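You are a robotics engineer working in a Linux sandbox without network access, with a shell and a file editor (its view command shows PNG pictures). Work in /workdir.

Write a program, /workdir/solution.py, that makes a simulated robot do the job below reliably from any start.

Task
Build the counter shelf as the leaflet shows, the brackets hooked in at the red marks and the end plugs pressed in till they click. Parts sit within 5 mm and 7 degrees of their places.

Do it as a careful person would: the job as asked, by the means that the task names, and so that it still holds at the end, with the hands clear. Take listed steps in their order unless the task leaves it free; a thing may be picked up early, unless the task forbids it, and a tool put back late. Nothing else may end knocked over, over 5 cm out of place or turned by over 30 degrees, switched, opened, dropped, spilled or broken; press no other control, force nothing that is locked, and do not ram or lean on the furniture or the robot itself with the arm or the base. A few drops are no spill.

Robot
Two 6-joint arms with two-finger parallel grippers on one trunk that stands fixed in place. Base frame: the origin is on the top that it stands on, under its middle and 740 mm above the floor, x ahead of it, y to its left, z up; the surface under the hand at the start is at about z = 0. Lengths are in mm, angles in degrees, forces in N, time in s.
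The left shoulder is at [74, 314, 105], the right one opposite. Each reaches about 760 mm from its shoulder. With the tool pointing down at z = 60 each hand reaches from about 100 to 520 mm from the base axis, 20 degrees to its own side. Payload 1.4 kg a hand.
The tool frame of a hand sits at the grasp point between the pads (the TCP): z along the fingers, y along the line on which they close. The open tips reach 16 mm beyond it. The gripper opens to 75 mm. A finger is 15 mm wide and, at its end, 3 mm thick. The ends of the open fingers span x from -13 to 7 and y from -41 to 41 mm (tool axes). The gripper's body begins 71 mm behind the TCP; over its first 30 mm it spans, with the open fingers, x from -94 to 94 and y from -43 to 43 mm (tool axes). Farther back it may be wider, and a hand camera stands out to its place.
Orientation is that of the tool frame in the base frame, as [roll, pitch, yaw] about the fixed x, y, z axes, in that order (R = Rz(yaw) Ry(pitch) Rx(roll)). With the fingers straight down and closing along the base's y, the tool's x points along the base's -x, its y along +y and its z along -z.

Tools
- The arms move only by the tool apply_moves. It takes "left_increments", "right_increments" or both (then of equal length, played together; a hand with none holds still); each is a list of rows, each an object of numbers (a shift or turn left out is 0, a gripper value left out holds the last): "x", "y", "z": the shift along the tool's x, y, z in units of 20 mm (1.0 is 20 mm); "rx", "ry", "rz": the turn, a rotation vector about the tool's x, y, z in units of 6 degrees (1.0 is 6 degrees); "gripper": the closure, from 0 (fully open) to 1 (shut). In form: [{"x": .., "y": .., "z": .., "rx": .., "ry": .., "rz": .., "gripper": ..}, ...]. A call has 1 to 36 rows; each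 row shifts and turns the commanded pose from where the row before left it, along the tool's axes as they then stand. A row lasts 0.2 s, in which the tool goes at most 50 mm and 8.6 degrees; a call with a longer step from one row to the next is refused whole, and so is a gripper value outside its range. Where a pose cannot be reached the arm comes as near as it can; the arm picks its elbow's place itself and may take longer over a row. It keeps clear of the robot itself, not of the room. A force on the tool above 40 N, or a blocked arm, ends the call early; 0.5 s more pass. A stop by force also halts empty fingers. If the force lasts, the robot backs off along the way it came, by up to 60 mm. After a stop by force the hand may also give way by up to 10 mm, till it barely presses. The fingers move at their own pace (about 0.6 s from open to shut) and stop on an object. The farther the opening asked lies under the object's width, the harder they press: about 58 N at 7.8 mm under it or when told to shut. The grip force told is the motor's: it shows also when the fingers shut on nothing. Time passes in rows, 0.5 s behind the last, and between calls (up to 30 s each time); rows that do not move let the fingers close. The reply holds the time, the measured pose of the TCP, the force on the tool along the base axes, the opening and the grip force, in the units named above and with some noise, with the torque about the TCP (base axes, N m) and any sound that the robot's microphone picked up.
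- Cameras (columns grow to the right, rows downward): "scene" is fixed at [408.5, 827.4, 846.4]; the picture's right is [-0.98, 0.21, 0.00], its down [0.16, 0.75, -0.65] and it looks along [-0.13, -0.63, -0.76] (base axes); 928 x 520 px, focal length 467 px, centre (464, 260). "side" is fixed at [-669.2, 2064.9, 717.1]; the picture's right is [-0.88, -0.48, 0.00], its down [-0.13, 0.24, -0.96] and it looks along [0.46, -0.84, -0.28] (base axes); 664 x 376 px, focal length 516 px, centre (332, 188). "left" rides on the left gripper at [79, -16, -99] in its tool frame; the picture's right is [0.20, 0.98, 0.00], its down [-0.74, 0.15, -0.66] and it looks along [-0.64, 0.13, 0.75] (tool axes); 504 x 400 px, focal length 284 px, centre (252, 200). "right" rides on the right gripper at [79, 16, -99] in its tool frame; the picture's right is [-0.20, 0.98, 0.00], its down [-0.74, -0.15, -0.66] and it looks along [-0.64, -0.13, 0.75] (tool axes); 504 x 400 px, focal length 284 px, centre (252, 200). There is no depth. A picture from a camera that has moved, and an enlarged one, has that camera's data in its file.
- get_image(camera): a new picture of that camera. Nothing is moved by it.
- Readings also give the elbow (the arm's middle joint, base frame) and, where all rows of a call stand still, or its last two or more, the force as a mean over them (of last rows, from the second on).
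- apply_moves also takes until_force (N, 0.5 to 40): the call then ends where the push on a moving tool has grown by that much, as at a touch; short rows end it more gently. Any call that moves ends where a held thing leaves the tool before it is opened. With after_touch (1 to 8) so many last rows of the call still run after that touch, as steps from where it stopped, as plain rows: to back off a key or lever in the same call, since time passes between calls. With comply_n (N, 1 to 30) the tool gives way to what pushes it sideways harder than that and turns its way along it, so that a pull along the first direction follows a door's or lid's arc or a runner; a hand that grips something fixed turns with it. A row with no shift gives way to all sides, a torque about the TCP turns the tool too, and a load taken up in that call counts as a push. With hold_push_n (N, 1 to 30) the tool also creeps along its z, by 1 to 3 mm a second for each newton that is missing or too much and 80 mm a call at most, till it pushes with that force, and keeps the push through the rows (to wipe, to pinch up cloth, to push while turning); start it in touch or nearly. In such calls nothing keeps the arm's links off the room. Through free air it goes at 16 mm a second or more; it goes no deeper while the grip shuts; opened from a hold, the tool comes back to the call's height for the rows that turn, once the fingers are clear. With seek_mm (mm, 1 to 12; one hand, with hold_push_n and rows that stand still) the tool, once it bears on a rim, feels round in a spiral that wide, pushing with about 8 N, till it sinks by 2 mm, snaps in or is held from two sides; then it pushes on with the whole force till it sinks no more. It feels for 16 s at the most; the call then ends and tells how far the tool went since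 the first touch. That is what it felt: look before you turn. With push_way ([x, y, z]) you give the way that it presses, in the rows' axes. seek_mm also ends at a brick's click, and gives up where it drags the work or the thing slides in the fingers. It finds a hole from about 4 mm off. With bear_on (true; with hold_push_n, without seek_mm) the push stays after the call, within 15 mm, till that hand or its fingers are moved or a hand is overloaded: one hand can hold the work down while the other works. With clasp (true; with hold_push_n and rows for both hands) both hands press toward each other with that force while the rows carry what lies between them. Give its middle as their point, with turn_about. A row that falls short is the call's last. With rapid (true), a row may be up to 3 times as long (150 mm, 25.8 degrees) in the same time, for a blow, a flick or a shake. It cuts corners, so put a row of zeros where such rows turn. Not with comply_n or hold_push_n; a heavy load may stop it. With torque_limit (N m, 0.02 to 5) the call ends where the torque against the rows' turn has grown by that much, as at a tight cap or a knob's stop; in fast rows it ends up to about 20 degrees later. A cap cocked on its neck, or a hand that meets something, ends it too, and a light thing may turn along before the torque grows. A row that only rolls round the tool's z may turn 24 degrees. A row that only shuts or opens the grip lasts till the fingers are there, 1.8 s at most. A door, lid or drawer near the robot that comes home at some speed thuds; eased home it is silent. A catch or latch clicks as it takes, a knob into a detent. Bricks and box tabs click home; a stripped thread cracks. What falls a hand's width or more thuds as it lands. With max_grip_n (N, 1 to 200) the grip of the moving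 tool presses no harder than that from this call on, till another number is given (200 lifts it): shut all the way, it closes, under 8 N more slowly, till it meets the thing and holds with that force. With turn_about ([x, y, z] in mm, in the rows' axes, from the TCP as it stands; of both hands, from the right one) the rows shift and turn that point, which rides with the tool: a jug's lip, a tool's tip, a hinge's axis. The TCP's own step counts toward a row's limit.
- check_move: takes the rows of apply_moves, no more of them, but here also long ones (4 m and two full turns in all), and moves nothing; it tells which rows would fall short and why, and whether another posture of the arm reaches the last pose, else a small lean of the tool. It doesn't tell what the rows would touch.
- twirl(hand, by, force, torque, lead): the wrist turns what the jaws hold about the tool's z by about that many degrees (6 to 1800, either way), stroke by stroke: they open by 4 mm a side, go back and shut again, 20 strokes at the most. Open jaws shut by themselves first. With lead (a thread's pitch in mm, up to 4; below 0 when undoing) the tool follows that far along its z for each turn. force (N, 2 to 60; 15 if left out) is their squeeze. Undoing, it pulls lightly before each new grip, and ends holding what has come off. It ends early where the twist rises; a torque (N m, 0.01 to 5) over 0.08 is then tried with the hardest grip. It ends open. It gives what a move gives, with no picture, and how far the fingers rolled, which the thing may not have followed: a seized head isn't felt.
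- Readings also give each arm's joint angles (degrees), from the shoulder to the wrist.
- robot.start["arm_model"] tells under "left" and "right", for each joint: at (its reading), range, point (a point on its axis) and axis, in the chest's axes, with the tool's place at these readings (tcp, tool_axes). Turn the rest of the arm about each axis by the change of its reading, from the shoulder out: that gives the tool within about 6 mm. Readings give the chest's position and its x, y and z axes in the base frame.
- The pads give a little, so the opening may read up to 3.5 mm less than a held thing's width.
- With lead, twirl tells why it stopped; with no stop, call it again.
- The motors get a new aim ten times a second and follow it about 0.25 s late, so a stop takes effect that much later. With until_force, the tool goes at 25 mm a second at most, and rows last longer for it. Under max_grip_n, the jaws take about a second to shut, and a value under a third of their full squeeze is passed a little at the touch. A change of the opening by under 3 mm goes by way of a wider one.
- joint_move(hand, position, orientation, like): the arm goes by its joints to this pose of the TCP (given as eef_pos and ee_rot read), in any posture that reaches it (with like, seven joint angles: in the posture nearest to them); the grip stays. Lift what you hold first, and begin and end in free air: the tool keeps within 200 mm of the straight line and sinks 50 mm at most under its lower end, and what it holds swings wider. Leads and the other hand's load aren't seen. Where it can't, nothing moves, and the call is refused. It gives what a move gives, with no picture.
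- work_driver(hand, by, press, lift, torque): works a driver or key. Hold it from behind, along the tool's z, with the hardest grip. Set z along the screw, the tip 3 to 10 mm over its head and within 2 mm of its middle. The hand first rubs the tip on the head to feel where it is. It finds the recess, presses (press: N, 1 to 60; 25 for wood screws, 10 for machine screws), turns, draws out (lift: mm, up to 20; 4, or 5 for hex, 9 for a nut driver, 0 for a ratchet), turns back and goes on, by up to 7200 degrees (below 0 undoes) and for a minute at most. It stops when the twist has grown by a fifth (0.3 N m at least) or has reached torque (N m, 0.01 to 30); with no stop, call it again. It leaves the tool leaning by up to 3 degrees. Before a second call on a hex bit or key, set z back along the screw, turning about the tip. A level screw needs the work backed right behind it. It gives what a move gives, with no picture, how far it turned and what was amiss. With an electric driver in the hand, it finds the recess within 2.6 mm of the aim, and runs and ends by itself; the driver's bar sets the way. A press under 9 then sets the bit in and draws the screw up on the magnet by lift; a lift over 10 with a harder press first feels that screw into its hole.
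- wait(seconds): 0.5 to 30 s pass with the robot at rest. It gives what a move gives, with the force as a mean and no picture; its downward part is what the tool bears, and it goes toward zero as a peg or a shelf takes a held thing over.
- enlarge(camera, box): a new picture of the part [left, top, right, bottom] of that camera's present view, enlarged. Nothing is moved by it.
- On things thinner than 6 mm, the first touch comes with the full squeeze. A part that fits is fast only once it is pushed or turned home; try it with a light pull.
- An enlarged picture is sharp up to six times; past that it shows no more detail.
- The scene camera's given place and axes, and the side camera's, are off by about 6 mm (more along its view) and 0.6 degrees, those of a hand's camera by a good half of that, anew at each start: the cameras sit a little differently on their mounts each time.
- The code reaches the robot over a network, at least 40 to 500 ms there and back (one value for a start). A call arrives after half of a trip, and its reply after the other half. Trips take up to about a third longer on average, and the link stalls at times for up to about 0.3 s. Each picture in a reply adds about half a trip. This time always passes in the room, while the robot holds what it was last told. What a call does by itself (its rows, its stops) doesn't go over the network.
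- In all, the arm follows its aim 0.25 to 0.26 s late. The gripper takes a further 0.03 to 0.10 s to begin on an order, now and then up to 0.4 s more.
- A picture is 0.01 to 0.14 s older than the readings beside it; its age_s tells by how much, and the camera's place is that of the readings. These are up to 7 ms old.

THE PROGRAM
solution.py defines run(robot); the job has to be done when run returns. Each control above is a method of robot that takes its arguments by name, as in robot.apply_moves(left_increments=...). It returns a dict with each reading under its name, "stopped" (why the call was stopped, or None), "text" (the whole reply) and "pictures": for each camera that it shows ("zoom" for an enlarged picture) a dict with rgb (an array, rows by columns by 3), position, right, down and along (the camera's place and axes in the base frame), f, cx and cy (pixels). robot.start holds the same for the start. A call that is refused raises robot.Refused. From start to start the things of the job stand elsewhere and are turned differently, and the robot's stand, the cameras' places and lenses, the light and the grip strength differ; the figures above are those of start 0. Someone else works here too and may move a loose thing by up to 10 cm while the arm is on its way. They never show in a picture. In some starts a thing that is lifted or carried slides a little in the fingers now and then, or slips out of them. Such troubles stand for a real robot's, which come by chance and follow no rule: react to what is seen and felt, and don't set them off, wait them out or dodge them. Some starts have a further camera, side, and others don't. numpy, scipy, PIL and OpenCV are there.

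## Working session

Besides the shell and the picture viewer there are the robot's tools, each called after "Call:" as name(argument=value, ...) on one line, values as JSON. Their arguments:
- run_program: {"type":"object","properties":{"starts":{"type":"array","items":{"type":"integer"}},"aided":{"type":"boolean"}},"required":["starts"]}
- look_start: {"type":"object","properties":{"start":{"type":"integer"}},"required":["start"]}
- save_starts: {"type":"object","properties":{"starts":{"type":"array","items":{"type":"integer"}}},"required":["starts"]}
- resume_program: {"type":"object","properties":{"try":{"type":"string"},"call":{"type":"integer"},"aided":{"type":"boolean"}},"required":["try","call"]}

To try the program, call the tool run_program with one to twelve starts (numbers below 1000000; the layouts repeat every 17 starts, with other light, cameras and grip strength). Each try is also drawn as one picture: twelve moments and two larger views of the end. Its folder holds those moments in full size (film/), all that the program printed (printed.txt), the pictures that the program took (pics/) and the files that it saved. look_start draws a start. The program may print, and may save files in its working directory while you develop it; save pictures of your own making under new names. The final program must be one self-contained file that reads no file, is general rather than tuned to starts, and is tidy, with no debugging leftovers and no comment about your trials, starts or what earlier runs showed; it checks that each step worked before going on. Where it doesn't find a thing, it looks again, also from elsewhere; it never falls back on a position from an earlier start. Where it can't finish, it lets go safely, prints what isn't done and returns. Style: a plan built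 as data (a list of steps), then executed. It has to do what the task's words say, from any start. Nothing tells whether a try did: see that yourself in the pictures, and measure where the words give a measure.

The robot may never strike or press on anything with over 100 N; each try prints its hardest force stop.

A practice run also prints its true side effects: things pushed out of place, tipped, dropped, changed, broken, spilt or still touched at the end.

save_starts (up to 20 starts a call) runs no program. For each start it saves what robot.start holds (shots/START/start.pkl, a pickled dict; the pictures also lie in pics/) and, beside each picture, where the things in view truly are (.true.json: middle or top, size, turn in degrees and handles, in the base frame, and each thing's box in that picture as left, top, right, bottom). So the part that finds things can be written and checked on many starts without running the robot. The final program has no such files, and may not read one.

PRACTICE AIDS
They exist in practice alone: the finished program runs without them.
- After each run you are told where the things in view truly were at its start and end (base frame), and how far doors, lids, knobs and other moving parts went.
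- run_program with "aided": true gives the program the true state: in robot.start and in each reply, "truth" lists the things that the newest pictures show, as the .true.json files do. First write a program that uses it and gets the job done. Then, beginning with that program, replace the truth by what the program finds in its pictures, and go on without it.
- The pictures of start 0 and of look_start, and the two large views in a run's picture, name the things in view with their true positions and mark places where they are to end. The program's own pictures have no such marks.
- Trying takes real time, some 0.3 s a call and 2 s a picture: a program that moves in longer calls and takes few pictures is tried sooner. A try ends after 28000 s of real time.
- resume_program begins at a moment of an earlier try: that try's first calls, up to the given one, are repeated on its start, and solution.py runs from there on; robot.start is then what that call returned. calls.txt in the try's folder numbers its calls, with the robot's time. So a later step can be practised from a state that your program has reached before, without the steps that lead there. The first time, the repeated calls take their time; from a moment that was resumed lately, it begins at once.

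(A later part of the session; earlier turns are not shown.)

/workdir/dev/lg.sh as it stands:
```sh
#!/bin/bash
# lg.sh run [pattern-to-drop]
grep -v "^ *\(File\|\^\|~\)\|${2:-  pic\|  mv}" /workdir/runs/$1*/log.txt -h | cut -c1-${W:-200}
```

View /workdir/runs/026_start34/film.png

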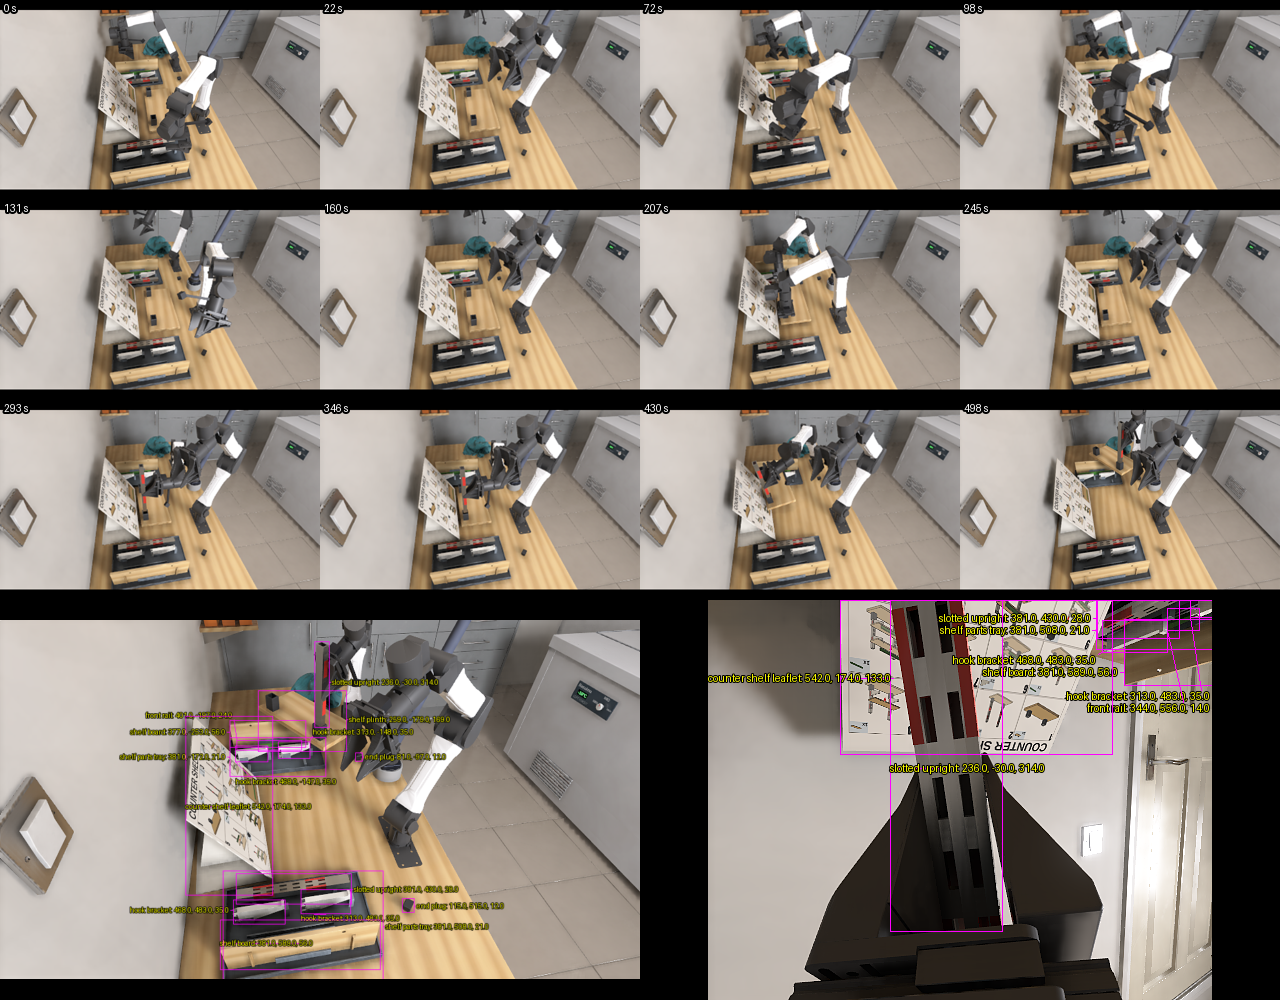

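```bash
cd /workdir && W=150 dev/lg.sh 026_start37 "  pic\|  mv\| miss \| pre \|CHECK\| back \|watcher True" | sed -n '/left upright 0/,/lower rail 0/p' | head -150
```

```text
  217 c95 ===== left upright 0
  217 c95 [379.3 280.7 29.4] 13.06 ['left']
  217 c95 leg left [0.0 -6.0 140.0] [0.0 1.0 0.0] [0.0 0.0 -1.0] 26.20 0.97 18.00 0.00
  234 c104 at [0.8 0.1 -1.5 0.1 -0.3 0.0]
  235 c105 gap 25.70 26.20
  239 c107 STOPPED apply_moves stopped in row 12 (left hand): the held thing left the tool; the commanded pose is now the measured one
  239 c107 FAILED stopped in row 12 (left hand): the held thing left the tool; the commanded pose is now the measured one
  239 c107    why Failed [''] ['fit_part', '<genexpr>', 'take', 'pick', 'glide', 'play', 'play']
  251 c115 ===== left upright 1
  262 c123 try upright [382.8 280.4 27.8] [0.0 -1.0 -0.0] -110.52 0.77 2
  262 c123 try upright [281.9 278.0 25.4] [-0.0 -1.0 0.0] -158.32 0.40 1
  262 c123 try upright [445.9 283.6 26.1] [1.0 -0.1 -0.0] 90.75 0.46 1
  262 c123 SURVEY rounds 2 missing [] cpu 4.93
  271 c125 [382.3 280.6 27.9] 13.19 ['left']
  271 c125 leg left [0.0 -6.0 140.0] [0.0 1.0 0.0] [0.0 0.0 -1.0] 26.20 0.97 18.00 0.00
  290 c136 at [2.7 -1.8 1.1 0.1 -0.3 -0.0]
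  293 c138 at [1.5 -1.5 1.6 -0.0 -0.3 -0.3]
  294 c139 gap 25.70 26.20
  299 c141 lift [-0.3 -0.3 0.6 -0.1 0.7 0.1]
  299 c142 slid [-0.2 0.8 0.4 0.6 0.1 -0.4]
  305 c145 slid [0.1 -1.1 -0.7 -0.4 -0.1 0.2]
  305 c146 first [3.1 1.0 8.2] doubt [1.8 1.9 1.6]
  330 c166 stage 1 [0.7 0.9 0.4] [0.9 0.5 -2.6]
  339 c171 stage 2 [0.2 0.7 0.5] [-0.7 -1.4 2.8]
  347 c179 final [0.2 0.8 0.6] [0.7 0.2 -0.6 -0.0 0.1 -0.1] True
  365 c186 ===== right upright 0
  365 c186 [389.6 -238.3 29.3] 12.98 ['right']
  365 c186 leg right [0.0 -5.9 101.0] [0.0 1.0 -0.2] [0.0 -0.2 -1.0] 26.20 0.81 18.00 0.00
  390 c200 at [5.3 -0.5 -0.1 0.1 -0.9 -0.2]
  394 c202 at [4.1 -0.8 1.5 -0.1 -0.5 -0.2]
  398 c204 at [2.9 -0.7 1.1 -0.1 -0.5 -0.3]
  400 c207 gap 25.70 26.20
  405 c209 lift [1.0 -0.5 1.5 -0.1 0.3 -0.2]
  405 c210 slid [0.2 -1.0 0.1 -0.2 -0.4 0.0]
  405 c210 ===== right upright 1
  405 c210 [387.6 -237.1 65.8] 13.22 ['right']
  405 c210 leg right [0.2 -4.0 87.8] [0.0 1.0 -0.2] [0.0 -0.2 -1.0] 26.20 1.00 18.00 0.00
  410 c213 slid [-0.0 -0.5 -0.3 -0.2 0.0 -0.2]
  410 c215 first [1.7 15.0 6.7] doubt [0.9 0.8 0.7]
  463 c251 stage 1 [1.3 1.8 4.7] [1.3 -0.8 -1.5]
  473 c257 stage 2 [1.3 1.9 38.9] [-2.7 -6.5 10.0]
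  483 c264 first [1.4 2.3 0.8] doubt [0.3 0.3 0.3]
  531 c300 stage 1 [0.5 1.1 3.4] [0.8 -0.5 -1.5]
  540 c306 stage 2 [0.4 0.4 6.5] [-0.8 -3.6 7.7]
  552 c313 first [2.9 1.0 1.2] doubt [0.3 0.4 0.2]
  601 c349 stage 1 [0.9 1.3 2.8] [0.5 0.4 -1.9]
  611 c355 stage 2 [0.3 0.5 6.4] [0.6 -2.0 6.0]
  623 c362 first [2.0 1.6 3.4] doubt [0.3 0.3 0.2]
  671 c398 stage 1 [1.0 1.5 1.5] [2.2 -0.2 -2.3]
  680 c404 stage 2 [0.3 0.7 4.0] [-0.6 -0.9 6.8]
  693 c411 first [3.1 1.3 2.5] doubt [0.3 0.3 0.2]
  742 c447 stage 1 [1.0 1.9 2.5] [0.7 0.7 -1.9]
  752 c452 stage 2 [0.2 1.2 3.5] [2.5 -1.1 3.4]
  760 c460 final [1.2 2.3 0.2] [2.2 1.2 0.2 0.0 -0.4 0.4] True
  775 c466 ===== lower left bracket 0
  775 c466 [311.3 335.2 35.7] 13.52 ['left']
  775 c466 leg left [0.0 -69.0 -7.8] [0.0 0.5 -0.9] [0.0 -0.9 -0.5] 13.60 0.96 18.00 0.00
  793 c477 at [4.0 0.9 3.2 0.2 -0.7 -0.1]
  797 c479 at [0.7 1.5 1.1 -0.1 -0.2 0.0]
  798 c480 gap 12.90 13.60
  802 c482 lift [-1.9 -1.0 0.1 -0.1 0.7 -0.2]
  802 c483 slid [0.3 0.4 -0.2 0.3 -0.2 -0.2]
  807 c486 slid [0.0 -1.0 0.8 0.3 -0.0 0.2]
  807 c487 first [0.7 17.1 6.4] doubt [0.7 1.0 0.9]
  847 c516 stage 1 [0.4 0.4 0.0] [0.5 0.4 -0.4]
  854 c521 stage 2 [0.1 0.4 7.7] [-2.6 -0.2 5.6]
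  862 c528 first [0.9 0.8 0.8] doubt [0.3 0.3 0.2]
  879 c543 stage 1 [0.2 0.5 0.3] [0.0 -0.1 -0.2]
  885 c548 stage 2 [1.2 0.1 0.5] [-0.7 -0.8 0.7]
  892 c555 final [0.6 0.5 0.1] [0.7 -0.6 0.1 0.0 1.1 0.2] True
  907 c561 ===== lower right bracket 0
  907 c561 [318.3 -291.7 35.5] 13.54 ['right']
  907 c561 leg right [0.0 -69.0 -7.8] [0.0 0.5 -0.9] [0.0 -0.9 -0.5] 13.60 0.96 18.00 0.00
  932 c575 at [5.0 -1.7 2.4 0.0 -0.9 -0.6]
  936 c577 at [2.6 -0.7 0.3 0.1 -0.3 -0.1]
  939 c579 at [1.9 -1.0 0.1 -0.1 -0.2 -0.2]
  941 c582 gap 12.50 13.60
  946 c584 lift [-0.9 -1.0 0.8 -0.0 0.3 -0.2]
  946 c585 slid [0.1 -1.0 -0.4 0.4 0.0 0.3]
  946 c585 ===== lower right bracket 1
  946 c585 [319.4 -289.7 73.7] 13.60 ['right']
  946 c585 leg right [0.1 -75.1 -8.5] [-0.0 0.5 -0.9] [0.0 -0.9 -0.5] 13.00 1.00 18.00 0.00
  951 c588 slid [0.0 0.2 0.0 0.2 0.0 -0.0]
  951 c589 first [3.4 31.6 5.5] doubt [0.7 0.9 0.9]
  989 c617 stage 1 [1.9 9.5 4.2] [-3.7 0.3 0.2]
  994 c622 first [1.8 0.6 0.3] doubt [0.3 0.3 0.3]
 1023 c648 stage 1 [1.6 10.1 4.8] [-3.3 1.0 -0.4]
 1028 c654 first [2.8 1.8 1.4] doubt [0.3 0.3 0.2]
 1072 c688 stage 1 [0.0 0.9 0.8] [0.1 0.2 -0.4]
 1078 c693 stage 2 [0.1 0.7 0.2] [-0.3 1.0 2.7]
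 1087 c702 final [0.9 0.6 0.2] [0.7 -0.9 0.0 0.1 1.3 -0.2] True
 1101 c708 ===== lower board 0
 1101 c708 [381.9 -401.7 55.5] 11.26 ['right', 'left']
 1101 c708 [379.5 442.1 54.8] 10.88 ['left', 'right']
 1101 c708 leg right [-78.0 -39.2 4.6] [0.5 0.9 0.0] [-0.9 0.5 0.0] 9.20 0.62 18.00 0.00
 1128 c724 at [4.0 -2.7 1.7 -0.2 -0.6 -0.1]
 1132 c726 at [1.5 -1.1 1.4 -0.0 -0.5 -0.3]
 1134 c729 gap 8.60 9.20
 1139 c731 lift [-2.8 0.0 0.2 0.4 0.5 -0.4]
 1139 c732 slid [-0.9 -0.1 -0.0 0.2 -0.2 0.1]
 1139 c732 leg left [145.0 4.0 4.6] [0.0 1.0 0.0] [-1.0 0.0 0.0] 9.20 0.33 18.00 0.00
 1144 c735 slid [0.1 -0.2 -0.1 0.0 0.0 -0.3]
 1148 c737 offer [-0.0 -4.7 1.6 -0.4 -1.6 -0.5]
 1172 c749 at [2.0 0.0 -0.7 0.3 0.3 0.1]
 1173 c750 gap 8.60 9.20
 1179 c756 slid [0.2 -0.3 0.4 0.2 0.2 -1.1]
 1206 c764 slid [-0.1 -0.4 0.0 0.3 0.3 -0.4]
 1206 c767 first [19.2 28.4 17.2] doubt [0.5 1.0 0.8]
 1227 c782 stage 1 [1.5 4.1 1.6] [-0.7 1.0 -2.0]
 1234 c787 stage 2 [2.7 4.7 1.8] [-1.0 -1.0 -0.5]
 1243 c794 first [2.4 2.3 3.9] doubt [0.8 1.2 1.0]
 1243 c794 watcher False
 1262 c812 stage 1 [2.5 3.6 2.1] [0.1 1.6 -1.3]
 1270 c817 stage 2 [0.8 2.4 3.4] [-1.4 1.0 0.3]
 1276 c823 final [0.4 2.2 2.7] [1.3 -0.1 -0.9 -0.8 -0.1 0.4] True
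 1292 c827 ===== lower rail 0
```

View /workdir/runs/026_start37/film.png

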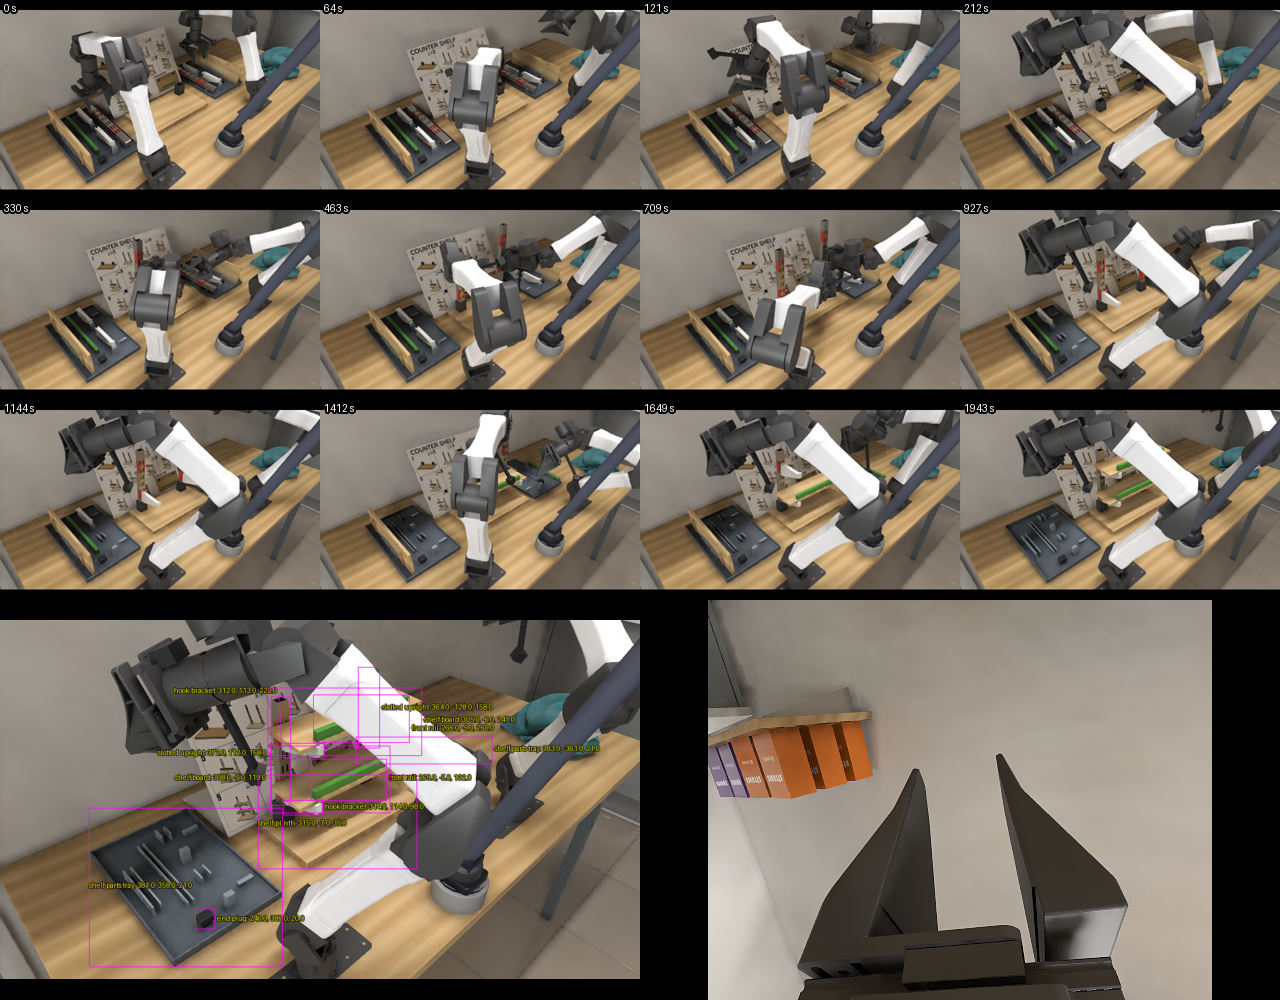

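```bash
cd /workdir && grep -n "^20[3-7] " runs/026_start37/text.txt | cut -c1-900; grep -c "out of reach" runs/026_start*/text.txt; grep "out of reach" runs/026_start37/text.txt | sed 's/|.*\(right hand out of reach[^|]*\).*/ \1/' | cut -c1-200 | head -20
```

```text
203:203 check_move every row is in reach
204:204 apply_moves clock: 397.5 | left_eef_pos: [262.1, 406.2, 368.4] | left_ee_rot: [-170.1, 64.1, -141.9] | left_ft_force: [-0.8, -0.4, -1.5] | left_torque: [-0.02, -0.05, -0.01] | left_finger_gap: 43.6 | left_finger_force: 0.0 | left_joint angles: [-30.9, -35.6, 0.0, 89.9, 61.2, 86.5, 3.1] | left_elbow: [-55.1, 230.8, 320.1] | right_eef_pos: [343.6, -240.9, 33.7] | right_ee_rot: [-179.1, -9.6, 177.9] | right_ft_force: [1.5, -0.3, -0.5] | right_torque: [0.0, -0.05, 0.01] | right_finger_gap: 44.6 | right_finger_force: 0.0 | right_joint angles: [9.5, 25.3, 0.0, 97.0, 67.2, 88.9, 11.4] | right_elbow: [191.1, -278.0, 344.0] | right joints allow a turn about the tool's z of: [110.0, -130.0] | chest position: [-0.1, -0.2, 105.1] | chest axes: [[1.0, 0.0, 0.0], [0.0, 1.0, 0.0], [0.0, 0.0, 1.0]]
205:205 check_move every row is in reach
206:206 apply_moves clock: 398.8 | left_eef_pos: [262.1, 406.2, 368.4] | left_ee_rot: [-170.1, 64.1, -141.9] | left_ft_force: [-0.8, -1.9, -1.2] | left_torque: [0.0, -0.03, 0.04] | left_finger_gap: 43.6 | left_finger_force: 0.0 | left_joint angles: [-30.9, -35.6, 0.0, 89.9, 61.2, 86.5, 3.1] | left_elbow: [-55.1, 230.8, 320.1] | right_eef_pos: [333.5, -240.0, 31.5] | right_ee_rot: [-178.9, -11.1, 178.4] | right_ft_force: [1.1, 0.4, 4.6] | right_torque: [-0.18, -0.32, 0.03] | right_finger_gap: 44.6 | right_finger_force: 0.0 | right_joint angles: [10.0, 24.9, 0.0, 98.7, 67.5, 88.9, 11.4] | right_elbow: [188.9, -277.0, 344.1] | right joints allow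 a turn about the tool's z of: [110.0, -130.0] | chest position: [-0.1, -0.2, 105.1] | chest axes: [[1.0, 0.0, 0.0001], [0.0, 1.0, 0.0], [-0.0001, 0.0, 1.0]]
207:207 apply_moves clock: 400.4 | left_eef_pos: [262.1, 406.2, 368.5] | left_ee_rot: [-170.1, 64.1, -141.9] | left_ft_force: [-0.1, -0.3, -1.3] | left_mean force: [0.09, -0.71, -1.28] | left_torque: [0.01, -0.04, 0.01] | left_finger_gap: 43.6 | left_finger_force: 0.0 | left_joint angles: [-30.9, -35.6, 0.0, 89.8, 61.2, 86.5, 3.1] | left_elbow: [-55.1, 230.8, 320.1] | right_eef_pos: [333.2, -240.3, 31.6] | right_ee_rot: [-178.7, -11.1, 178.4] | right_ft_force: [1.7, 0.1, 1.9] | right_mean force: [2.51, -0.05, 3.07] | right_torque: [-0.04, -0.14, -0.01] | right_finger_gap: 25.7 | right_finger_force: 58.0 | right_joint angles: [10.0, 24.9, 0.0, 98.7, 67.5, 89.1, 11.4] | right_elbow: [188.9, -277.0, 345.0] | right joints allow a turn about the tool's z of: [110.0, -130.0] | chest position: [-0.1, -0.2, 105.1] | chest axes: [[1.0, 0.0, 0.0], [0.0, 1.0, 0.0], [0.0, 0.0, 1.0]]
runs/026_start27/text.txt:0
runs/026_start34/text.txt:0
runs/026_start36/text.txt:0
runs/026_start37/text.txt:0
runs/026_start38/text.txt:1
runs/026_start40/text.txt:1
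runs/026_start41/text.txt:1
```

```bash
cd /workdir && for s in 38 40 41; do grep "out of reach" runs/026_start$s/text.txt | tr '|' '\n' | grep "apply\|joint_move\|check\|reach"; done; grep -h "out of reach" runs/02[0-4]*/text.txt | tr '|' '\n' | grep "reach" | sort | uniq -c | sort -rn | head; grep "  mv r" runs/026_start37/log.txt | sed -n '40,75p' | cut -c1-120
```

```text
368 apply_moves clock: 607.9 
 right hand out of reach, approached as far as the arm can: row 1 (row 1: joint 6 at its end (1 is at the shoulder); short by 15.0 mm and 3.0 degrees) 
839 apply_moves clock: 1410.8 
 right hand out of reach, approached as far as the arm can: row 1 (row 1: the arm can't take that pose from this posture; short by 0.0 mm and 4.0 degrees) 
203 apply_moves clock: 415.9 
 left hand out of reach, approached as far as the arm can: row 1 (row 1: the arm can't take that pose from this posture; short by 0.0 mm and 3.0 degrees) 
      1  left hand out of reach, approached as far as the arm can: row 3 (row 3: the arm would meet the other arm; short by 20.0 mm and 6.0 degrees) 
      1  left hand out of reach, approached as far as the arm can: row 10 (row 10: the arm would meet the robot's body; short by 3.0 mm and 1.0 degrees) 
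  493 c271     mv r 13 lag [1.8 -1.2 1.4 5.2 -0.8 2.1] F [-0.7 0.6 -2.7]
  498 c276     mv r 12 lag [2.0 -1.2 1.4 5.3 -0.6 2.0] F [0.1 0.8 -2.0]
  503 c281     mv r 12 lag [1.8 -1.3 1.4 5.6 -0.7 1.9] F [-0.1 0.7 -2.2]
  507 c283     mv r 18 lag [1.9 -1.5 1.4 5.9 -0.5 2.0] F [0.0 0.0 -2.0]
  514 c288     mv r 18 lag [1.7 -1.5 1.5 5.8 -0.6 2.0] F [-0.8 0.6 -3.3]
  518 c290     mv r 19 lag [1.8 -1.4 1.6 5.9 -0.5 2.0] F [-0.7 -0.5 -2.9]
  525 c295     mv r 19 lag [1.8 -1.3 1.3 6.1 -0.6 2.0] F [1.5 0.4 -2.4]
  531 c297     mv r 23 lag [1.9 -1.9 0.9 5.2 -0.9 2.0] F [0.8 -0.5 -1.5]
  540 c302     mv r 33 lag [2.0 -3.4 -0.1 1.8 -1.7 1.9] F [-0.8 -3.6 7.7]
  548 c308     mv r 22 lag [1.8 -1.2 1.1 5.7 -1.1 2.0] F [1.4 -0.8 -3.3]
  552 c310     mv r 18 lag [1.8 -1.2 1.4 5.0 -0.5 2.1] F [-0.3 -1.0 -3.0]
  563 c320     mv r 12 lag [1.7 -1.0 1.2 5.4 -0.6 2.1] F [-0.2 0.7 -2.1]
  568 c325     mv r 13 lag [1.9 -1.3 1.2 5.9 -0.8 2.1] F [-0.5 -0.4 -2.3]
  573 c330     mv r 12 lag [1.8 -1.3 1.0 6.0 -0.7 2.1] F [-0.2 -0.4 -3.0]
  578 c332     mv r 18 lag [1.9 -1.2 1.0 6.1 -0.7 2.2] F [0.1 0.4 -2.8]
  584 c337     mv r 18 lag [1.8 -1.4 1.1 5.9 -0.6 2.0] F [-0.3 0.4 -1.7]
  589 c339     mv r 18 lag [1.7 -1.2 1.1 5.8 -0.6 2.0] F [-0.1 -0.2 -1.7]
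  595 c344     mv r 19 lag [1.8 -1.2 0.9 6.2 -0.6 2.2] F [0.7 0.6 -2.7]
  601 c346     mv r 24 lag [1.8 -1.7 0.7 5.1 -0.9 2.1] F [0.5 0.4 -1.9]
  611 c351     mv r 33 lag [1.8 -3.6 -0.1 1.8 -1.1 2.0] F [0.6 -2.0 6.0]
  618 c357     mv r 22 lag [1.8 -1.3 1.3 5.1 -0.9 1.8] F [1.3 0.0 -2.2]
  623 c359     mv r 18 lag [1.7 -1.4 1.3 5.6 -0.3 2.4] F [-0.7 -0.8 -1.8]
  632 c369     mv r 13 lag [1.7 -1.3 0.9 6.1 -0.5 2.3] F [0.7 0.6 -2.5]
  638 c374     mv r 12 lag [1.6 -1.1 1.0 5.8 -0.6 2.4] F [0.8 0.9 -1.7]
  643 c379     mv r 13 lag [1.7 -1.0 0.9 5.9 -0.6 2.2] F [0.6 1.6 -1.8]
  647 c381     mv r 18 lag [1.8 -1.1 0.9 6.4 -0.4 2.3] F [-0.7 0.6 -2.1]
  654 c386     mv r 19 lag [1.7 -1.2 0.9 6.5 -0.5 2.2] F [-1.0 0.0 -1.5]
  659 c388     mv r 19 lag [1.7 -1.1 0.8 6.5 -0.5 2.4] F [1.1 0.1 -3.2]
  665 c393     mv r 19 lag [1.7 -1.1 1.0 6.5 -0.4 2.3] F [-0.4 0.1 -1.7]
  671 c395     mv r 22 lag [1.8 -1.4 0.6 5.0 -0.8 2.3] F [2.2 -0.2 -2.3]
  680 c400     mv r 32 lag [1.8 -3.2 -0.3 2.3 -1.4 2.5] F [-0.6 -0.9 6.8]
  688 c406     mv r 24 lag [1.8 -1.2 1.1 5.6 -0.8 2.1] F [-0.1 -0.3 -2.3]
  693 c408     mv r 19 lag [1.9 -1.0 1.0 5.4 -0.7 2.4] F [0.6 0.2 -1.7]
  704 c418     mv r 13 lag [1.7 -1.0 0.9 6.3 -0.4 2.4] F [-0.7 -0.6 -1.6]
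  709 c423     mv r 13 lag [1.9 -0.9 0.6 6.7 -0.8 2.3] F [0.2 -0.1 -2.2]
  714 c428     mv r 13 lag [1.7 -0.7 0.7 6.0 -0.6 2.3] F [0.4 0.5 -3.0]
```

```bash
cd /workdir && grep "  mv r" runs/026_start37/log.txt | awk '{c=substr($2,2)+0; if (c>70 && c<215) print}' | cut -c1-120; grep "^10[5-9] \|^11[0-5] " runs/026_start37/text.txt | tr '|' '\n' | grep "apply\|wait\|joint_move\|right_eef\|right_joint\|stopped\|heard\|left_finger_gap" | cut -c1-170
```

```text
  176 c72     mv r 20 lag [-0.1 -0.0 0.5 0.4 0.1 -0.2] F [-0.6 0.9 -0.7]
  182 c75     mv r 14 lag [0.5 3.5 0.2 -1.4 0.7 0.8] F [2.9 3.6 -6.6]
  184 c77     mv r 10 lag [0.2 1.7 1.4 -2.2 0.5 -0.3] F [0.9 1.6 -7.1]
  188 c79     mv r 10 lag [0.4 2.2 1.6 -3.4 0.2 -0.5] F [-0.2 -1.1 -6.7]
  192 c81     mv r 16 lag [0.2 0.7 0.2 -1.7 -0.9 -0.9] F [3.8 2.0 -1.4]
  203 c87     mv r 14 lag [-0.1 -0.1 0.9 -0.8 0.2 -0.1] F [0.4 -0.3 -0.3]
  217 c95     mv r 22 lag [-0.5 0.4 -0.9 1.7 1.2 -1.5] F [0.8 0.8 0.4]
  312 c148     mv r 20 lag [1.6 -1.7 -0.0 3.7 -1.7 0.1] F [2.0 -0.2 1.4]
  353 c181     mv r 20 lag [-0.2 -0.1 0.7 -0.6 2.0 0.1] F [0.5 0.8 -1.8]
  371 c189     mv r 15 lag [0.5 -2.3 2.3 -2.0 -0.8 -1.3] F [-0.7 0.7 0.0]
  376 c192     mv r 18 lag [0.8 -0.8 3.4 -0.6 0.4 -0.3] F [0.2 0.6 -0.3]
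  381 c195     mv r 16 lag [0.8 -0.6 3.1 -0.7 0.3 -0.2] F [0.0 0.3 0.4]
  385 c198     mv r 13 lag [0.8 -0.7 3.4 -0.8 0.3 -0.4] F [1.0 0.4 0.5]
  390 c200     mv r 19 lag [0.8 -0.7 3.2 -0.2 0.3 -0.2] F [0.6 -0.9 0.0]
  394 c202     mv r 13 lag [0.8 -0.7 3.4 -0.4 0.4 -0.3] F [0.2 -0.3 -0.4]
  398 c204     mv r 13 lag [0.8 -0.5 3.1 -0.4 0.4 -0.3] F [1.5 -0.3 -0.5]
  399 c206     mv r 1 lag [0.5 -0.4 1.7 0.2 0.1 -0.1] F [1.1 0.4 4.6]
  405 c209     mv r 16 lag [0.7 -0.3 3.7 -1.6 0.3 -0.3] F [0.6 0.7 -2.2]
  410 c212     mv r 18 lag [1.3 -1.9 -0.4 8.7 1.6 1.3] F [1.3 0.3 -1.2]
105 apply_moves clock: 235.2 
 left_finger_gap: 25.7 
 right_eef_pos: [260.4, -423.8, 378.5] 
 right_joint angles: [-30.9, -35.6, 0.0, 90.0, 58.1, 91.2, -0.3] 
107 apply_moves clock: 238.6 
 left_finger_gap: 0.0 
 right_eef_pos: [260.5, -423.7, 378.3] 
 right_joint angles: [-30.8, -35.6, 0.0, 90.0, 58.2, 91.1, -0.3] 
 stopped in row 12 (left hand): the held thing left the tool; the commanded pose is now the measured one
108 wait clock: 239.8 
 left_finger_gap: 0.0 
 right_eef_pos: [260.5, -423.7, 378.3] 
 right_joint angles: [-30.8, -35.6, 0.0, 90.0, 58.2, 91.1, -0.3] 
109 apply_moves clock: 241.0 
 left_finger_gap: 18.2 
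 right_eef_pos: [260.5, -423.7, 378.3] 
 right_joint angles: [-30.8, -35.6, 0.0, 90.0, 58.2, 91.1, -0.3] 
111 apply_moves clock: 244.8 
 left_finger_gap: 18.2 
 right_eef_pos: [260.5, -423.7, 378.3] 
 right_joint angles: [-30.8, -35.6, 0.0, 90.0, 58.2, 91.1, -0.3] 
113 apply_moves clock: 247.7 
 left_finger_gap: 18.2 
 right_eef_pos: [260.5, -423.7, 378.3] 
 right_joint angles: [-30.9, -35.6, 0.0, 90.0, 58.2, 91.1, -0.3] 
115 apply_moves clock: 251.4 
 left_finger_gap: 18.2 
 right_eef_pos: [260.5, -423.7, 378.3] 
 right_joint angles: [-30.9, -35.6, 0.0, 90.0, 58.2, 91.1, -0.3] 
```

```bash
cd /workdir && W=150 dev/lg.sh 026_start38 "  pic\|  mv\| pre \|CHECK\| back \|watcher True\| try " | sed -n '/lower board 0/,/lower board 5/p' | head -75; echo; W=150 dev/lg.sh 026_start40 "  pic\|  mv\| pre \|CHECK\| back \|watcher True\| try " | sed -n '/lower board 0/,/lower board 1/p' | head -50
```

```text
  507 c310 ===== lower board 0
  507 c310 [389.9 -264.5 55.7] 10.65 ['right', 'left', 'right']
  507 c310 [378.1 592.4 54.7] 11.60 ['left', 'right']
  507 c310 leg left [150.2 -37.0 4.6] [-0.9 0.5 0.0] [-0.5 -0.9 0.0] 9.20 0.31 18.00 0.00
  530 c321 at [0.8 1.6 1.2 0.3 0.0 0.2]
  531 c322 gap 8.50 9.20
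  535 c324 lift [0.3 -1.7 0.5 -0.9 -0.0 -0.0]
  535 c325 slid [0.4 -2.9 -0.2 0.6 -0.5 4.2]
  535 c325 ===== lower board 1
  535 c325 [376.4 588.7 80.3] 11.91 ['left', 'right']
  535 c325 leg left [151.3 -38.9 4.4] [-0.9 0.4 -0.0] [-0.4 -0.9 -0.0] 9.00 1.00 18.00 0.00
  535 c325 leg right [-72.9 -39.6 4.6] [-0.3 0.9 0.0] [0.9 0.3 0.0] 9.20 0.61 18.00 0.00
  549 c331 slid [-1.9 -1.0 0.0 -0.1 -0.2 -4.3]
  553 c333 offer [3.5 -1.1 -0.2 -0.1 0.2 0.3]
  567 c342 at [-0.5 -0.3 1.5 0.2 -0.3 0.1]
  568 c343 gap 8.80 9.20
  574 c349 slid [-4.3 1.8 -0.0 0.1 0.1 -0.2]
  585 c353 ===== lower board 2
  585 c353 [339.7 -73.4 447.0] 13.57 ['right']
  585 c353 leg right [-77.1 -36.5 4.6] [-0.3 0.9 0.0] [0.9 0.3 -0.0] 9.30 1.00 18.00 0.00
  585 c354 FAILED right hand would fall short: row 24, 25, 26, 27, 28, 29 (row 24: the arm would meet the other arm; short by 45.0 mm and 8.0 degrees;
  585 c354    why Failed [''] ['fit_part', 'run', 'approach', 'go', 'play', 'play']
  594 c357 STOPPED apply_moves stopped in row 25 (right hand): the held thing left the tool; the commanded pose is now the measured one
  594 c357 SOUND heard: thud
  594 c357 ===== lower board 3
  594 c357 [345.6 -527.8 190.8] 13.48 ['right']
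  594 c357 leg right [-77.1 -36.5 4.6] [-0.3 0.9 0.0] [0.9 0.3 -0.0] 0.50 1.00 18.00 0.00
  602 c359 FAILED <prog.Body object at 0x7f4ff8fc6ad0>
  602 c359    why Lost ['board'] ['fit_part', 'run', 'check_hold']
  605 c365 ===== lower board 4
  608 c368 REACH apply_moves ['right hand out of reach, approached as far as the arm can: row 1 (row 1: joint 6 at its end (1 is at the shoulder); sho
  639 c388 SURVEY rounds 5 missing [] cpu 19.33
  650 c390 [389.9 -264.8 55.7] 10.66 ['right', 'left', 'right']
  650 c390 [505.5 -602.3 6.8] 0.00 []
  650 c390 leg right [-1.0 -39.9 4.6] [0.2 1.0 0.0] [-1.0 0.2 0.0] 9.20 0.83 18.00 0.00
  667 c399 at [0.9 -0.4 -0.1 -0.0 -0.2 -0.1]
  668 c400 gap 8.50 9.20
  672 c402 lift [-2.1 0.9 0.6 -0.1 0.4 -0.0]
  672 c403 slid [0.0 -0.3 -0.0 0.2 -0.1 0.2]
  672 c403 leg left [-24.0 39.9 4.6] [-0.2 -1.0 0.0] [-1.0 0.2 0.0] 9.20 0.81 18.00 0.00
  680 c406 slid [-0.0 -0.1 -0.0 -0.1 0.0 -0.5]
  683 c408 offer [0.5 0.8 0.9 0.0 0.1 -0.2]
  704 c419 at [-0.6 -2.4 -2.3 0.1 0.5 -0.1]
  707 c421 at [-0.8 -0.7 -1.1 0.1 0.4 -0.1]
  710 c424 gap 8.50 9.20
  716 c430 slid [-1.1 -1.5 0.0 0.1 -0.4 1.8]
  722 c432 leg right [-72.9 -29.6 4.6] [-0.3 0.9 0.0] [0.9 0.3 0.0] 9.20 0.62 18.00 0.00
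  725 c435 slid [-0.7 1.1 0.0 -0.1 -0.2 0.6]
  728 c437 offer [-0.3 -2.7 2.2 -0.2 0.3 -0.4]
  743 c445 at [-1.9 1.5 0.6 0.1 -0.1 0.3]
  747 c447 at [-0.2 0.2 1.4 -0.0 -0.1 0.0]
  748 c448 gap 8.50 9.20
  754 c454 slid [-1.2 -2.4 0.1 -0.0 0.3 1.2]
  775 c462 slid [-4.1 1.6 0.1 0.1 0.2 3.9]
  775 c466 first [9.9 35.3 20.1] doubt [0.8 0.4 0.8]
  784 c472 miss [1.1 3.7 0.7] doubt [0.7 0.3 0.7]
  790 c478 miss [0.7 1.0 0.6] doubt [0.7 0.3 0.6]
  796 c484 stage 1 [0.4 0.1 3.4] [-0.2 -1.0 -1.5]
  804 c489 stage 2 [0.7 0.4 7.5] [-0.3 -0.3 0.8]
  812 c497 first [0.6 2.8 3.7] doubt [1.2 0.5 1.2]
  812 c497 watcher False
  820 c507 miss [1.0 1.3 1.7] doubt [1.2 0.4 1.0]
  826 c513 stage 1 [1.1 1.3 1.9] [0.1 -0.8 -1.7]
  834 c518 stage 2 [0.6 1.3 7.5] [0.0 -1.3 0.5]
  842 c526 first [1.0 3.5 1.7] doubt [2.2 1.8 2.1]
  842 c526 watcher False
  851 c536 miss [1.3 2.2 1.5] doubt [1.8 0.5 1.7]
  857 c542 stage 1 [1.8 2.7 2.4] [-0.1 0.8 -2.1]
  865 c547 stage 2 [0.8 2.2 7.3] [-0.3 -0.6 -0.7]
  873 c555 first [1.4 3.1 2.4] doubt [2.6 1.8 2.5]
  873 c555 watcher False
  882 c565 miss [2.0 2.7 1.6] doubt [2.6 1.8 2.5]
  888 c571 stage 1 [1.4 2.6 3.6] [-0.7 -0.4 -2.3]
  896 c576 stage 2 [1.9 2.6 7.0] [-0.5 -0.2 0.4]
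  904 c584 first [1.1 2.0 3.4] doubt [2.8 0.6 2.4]

  872 c459 ===== lower board 0
  872 c459 [382.2 -352.8 56.2] 11.02 ['right', 'left']
  872 c459 [386.1 487.1 56.5] 11.10 ['left', 'right']
  872 c459 leg left [78.0 -29.2 4.6] [-0.5 0.9 0.0] [0.9 0.5 0.0] 9.20 0.63 18.00 0.00
  893 c473 at [2.7 0.7 0.0 0.1 -0.0 -0.1]
  897 c475 at [-1.1 1.3 -0.7 0.1 0.1 -0.0]
  898 c476 gap 8.70 9.20
  902 c478 lift [-0.4 -0.9 0.3 -0.4 0.5 0.1]
  902 c479 slid [0.4 0.6 -0.0 -0.1 -0.0 -0.1]
  902 c479 leg right [-145.0 4.0 4.6] [0.0 1.0 0.0] [1.0 -0.0 0.0] 9.20 0.33 18.00 0.00
  909 c482 slid [0.1 0.2 -0.0 -0.0 -0.0 -0.2]
  912 c484 offer [1.1 -0.3 0.0 0.1 0.4 -0.1]
  934 c493 at [2.8 -1.7 0.3 -0.2 0.1 0.0]
  938 c495 at [1.6 -0.0 2.2 0.1 -0.1 0.1]
  941 c497 at [-1.0 0.9 -0.2 0.2 0.0 0.0]
  942 c498 gap 8.40 9.20
  948 c504 slid [-1.9 0.4 0.3 0.2 -0.2 -0.6]
  966 c511 slid [-0.8 1.1 0.3 0.1 -0.0 -0.3]
  966 c513 first [6.3 33.5 37.0] doubt [0.8 1.1 1.0]
  974 c517 miss [0.8 1.4 1.0] doubt [0.6 1.1 0.9]
  980 c521 stage 1 [1.6 1.7 4.0] [-0.5 -0.2 -2.4]
  986 c525 stage 2 [1.2 1.9 6.2] [-1.6 0.5 0.8]
  993 c531 first [1.8 1.5 1.7] doubt [1.4 1.6 1.5]
  993 c531 watcher False
 1000 c537 miss [1.1 1.4 1.7] doubt [1.4 1.5 1.4]
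 1005 c541 stage 1 [2.8 1.5 4.0] [-0.9 -1.1 -1.9]
 1012 c545 stage 2 [2.1 0.9 6.8] [-2.1 -2.7 1.0]
 1019 c551 first [0.5 3.0 2.9] doubt [2.4 2.4 2.4]
 1019 c551 watcher False
 1026 c557 miss [0.8 2.8 1.1] doubt [2.4 2.3 2.4]
 1031 c561 stage 1 [3.0 2.4 4.3] [0.0 -0.6 -1.4]
 1036 c565 stage 2 [3.2 3.1 6.5] [-1.2 0.3 3.4]
 1044 c571 first [0.2 4.0 2.7] doubt [3.1 2.9 3.0]
 1044 c571 watcher False
 1050 c577 miss [0.4 1.9 0.5] doubt [3.1 2.9 3.0]
 1056 c581 stage 1 [3.2 1.9 1.7] [0.0 -0.5 -2.4]
 1062 c585 stage 2 [2.3 2.8 6.6] [-1.1 0.1 3.2]
 1069 c591 first [1.2 2.6 3.7] doubt [3.7 3.4 3.6]
 1069 c591 watcher False
 1076 c597 miss [0.8 2.1 4.0] doubt [3.7 3.4 3.6]
 1081 c601 stage 1 [2.2 2.1 1.7] [-0.2 -1.8 -1.9]
 1088 c605 stage 2 [0.5 2.4 5.8] [0.1 2.2 1.7]
 1095 c609 FAILED the lower board doesn't go in
 1095 c609    why Failed [''] ['fit_part', 'run']
 1096 c610 ===== lower board 1
```

View /workdir/runs/026_start38/film.png

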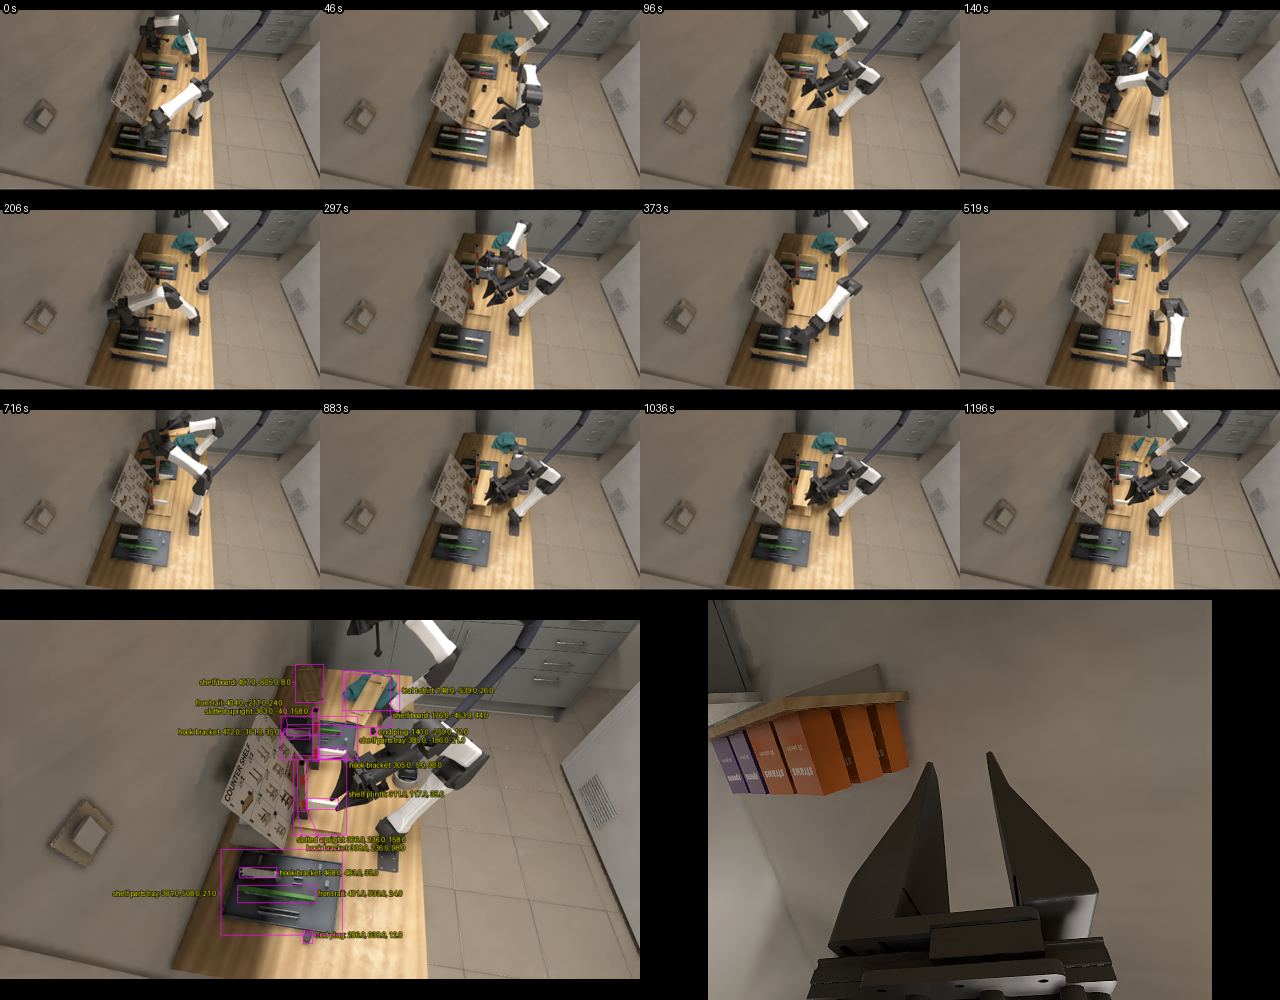

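```bash
cd /workdir && grep "c48[5-9] \|c478 " runs/026_start38/log.txt | cut -c1-200; grep "c52[2-5] " runs/026_start40/log.txt | cut -c1-200; cat dev/mont.py
```

```text
  790 c478   pic168 scene 0.2s rig0.7 upr0.6 boa0.7 upr0.8 pli0.8 rai0.9 bra0.8 bra0.5 plu0.8
  790 c478 miss [0.7 1.0 0.6] doubt [0.7 0.3 0.6]
  804 c486     mv r 22 lag [0.2 -0.8 0.4 0.4 0.0 0.7] F [-0.3 -0.3 0.8]
  804 c487   pic173 right 0.3s lef0.8 upr0.8 pli0.8 bra0.5 rai0.9 plu0.8 *boa0.8 MISS bracket MISS bracket
  804 c488   pic174 scene 0.1s boa0.6 upr0.8 pli0.8 bra0.4
  804 c489   pic175 scene 0.2s rig0.8 upr0.6 boa0.7 upr0.8 pli0.8 rai0.9 bra0.8 plu0.9
  804 c489 stage 2 [0.7 0.4 7.5] [-0.3 -0.3 0.8]
  986 c523     mv r 19 lag [0.2 -0.2 0.4 -2.3 -0.3 -2.4] F [-1.6 0.5 0.8]
  986 c524   pic160 right 0.3s lef0.6 upr0.9 *bra0.8 pli0.8 *boa0.8 MISS bracket
  986 c525   pic161 right 0.1s lef0.6 upr0.9 boa0.8 rai0.5 bra0.8 pli0.8 MISS bracket
  986 c525 stage 2 [1.2 1.9 6.2] [-1.6 0.5 0.8]
import sys
from PIL import Image, ImageDraw
def mont(out,files,cols=3,rot=0,scale=1.0):
    ims=[Image.open(f).convert('RGB').rotate(rot,expand=True) for f in files]
    ims=[i.resize((int(i.width*scale),int(i.height*scale)),Image.LANCZOS) for i in ims]
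    w=max(i.width for i in ims);h=max(i.height for i in ims)
    M=Image.new('RGB',(w*min(cols,len(ims)),h*((len(ims)+cols-1)//cols)))
    for k,(i,f) in enumerate(zip(ims,files)):
        ImageDraw.Draw(i).text((2,2),f.split('/')[-1],fill=(255,255,0))
        M.paste(i,((k%cols)*w,(k//cols)*h))
    M.save(out)
if __name__=='__main__':
    mont('/workdir/v/m.png',sys.argv[4:],int(sys.argv[1]),int(sys.argv[2]),float(sys.argv[3]))
```

```bash
cd /workdir && python3 dev/mont.py 2 0 1.0 runs/026_start38/o/17{3,4}.jpg runs/026_start40/o/16{0,1}.jpg
```

```text
(no output)
```

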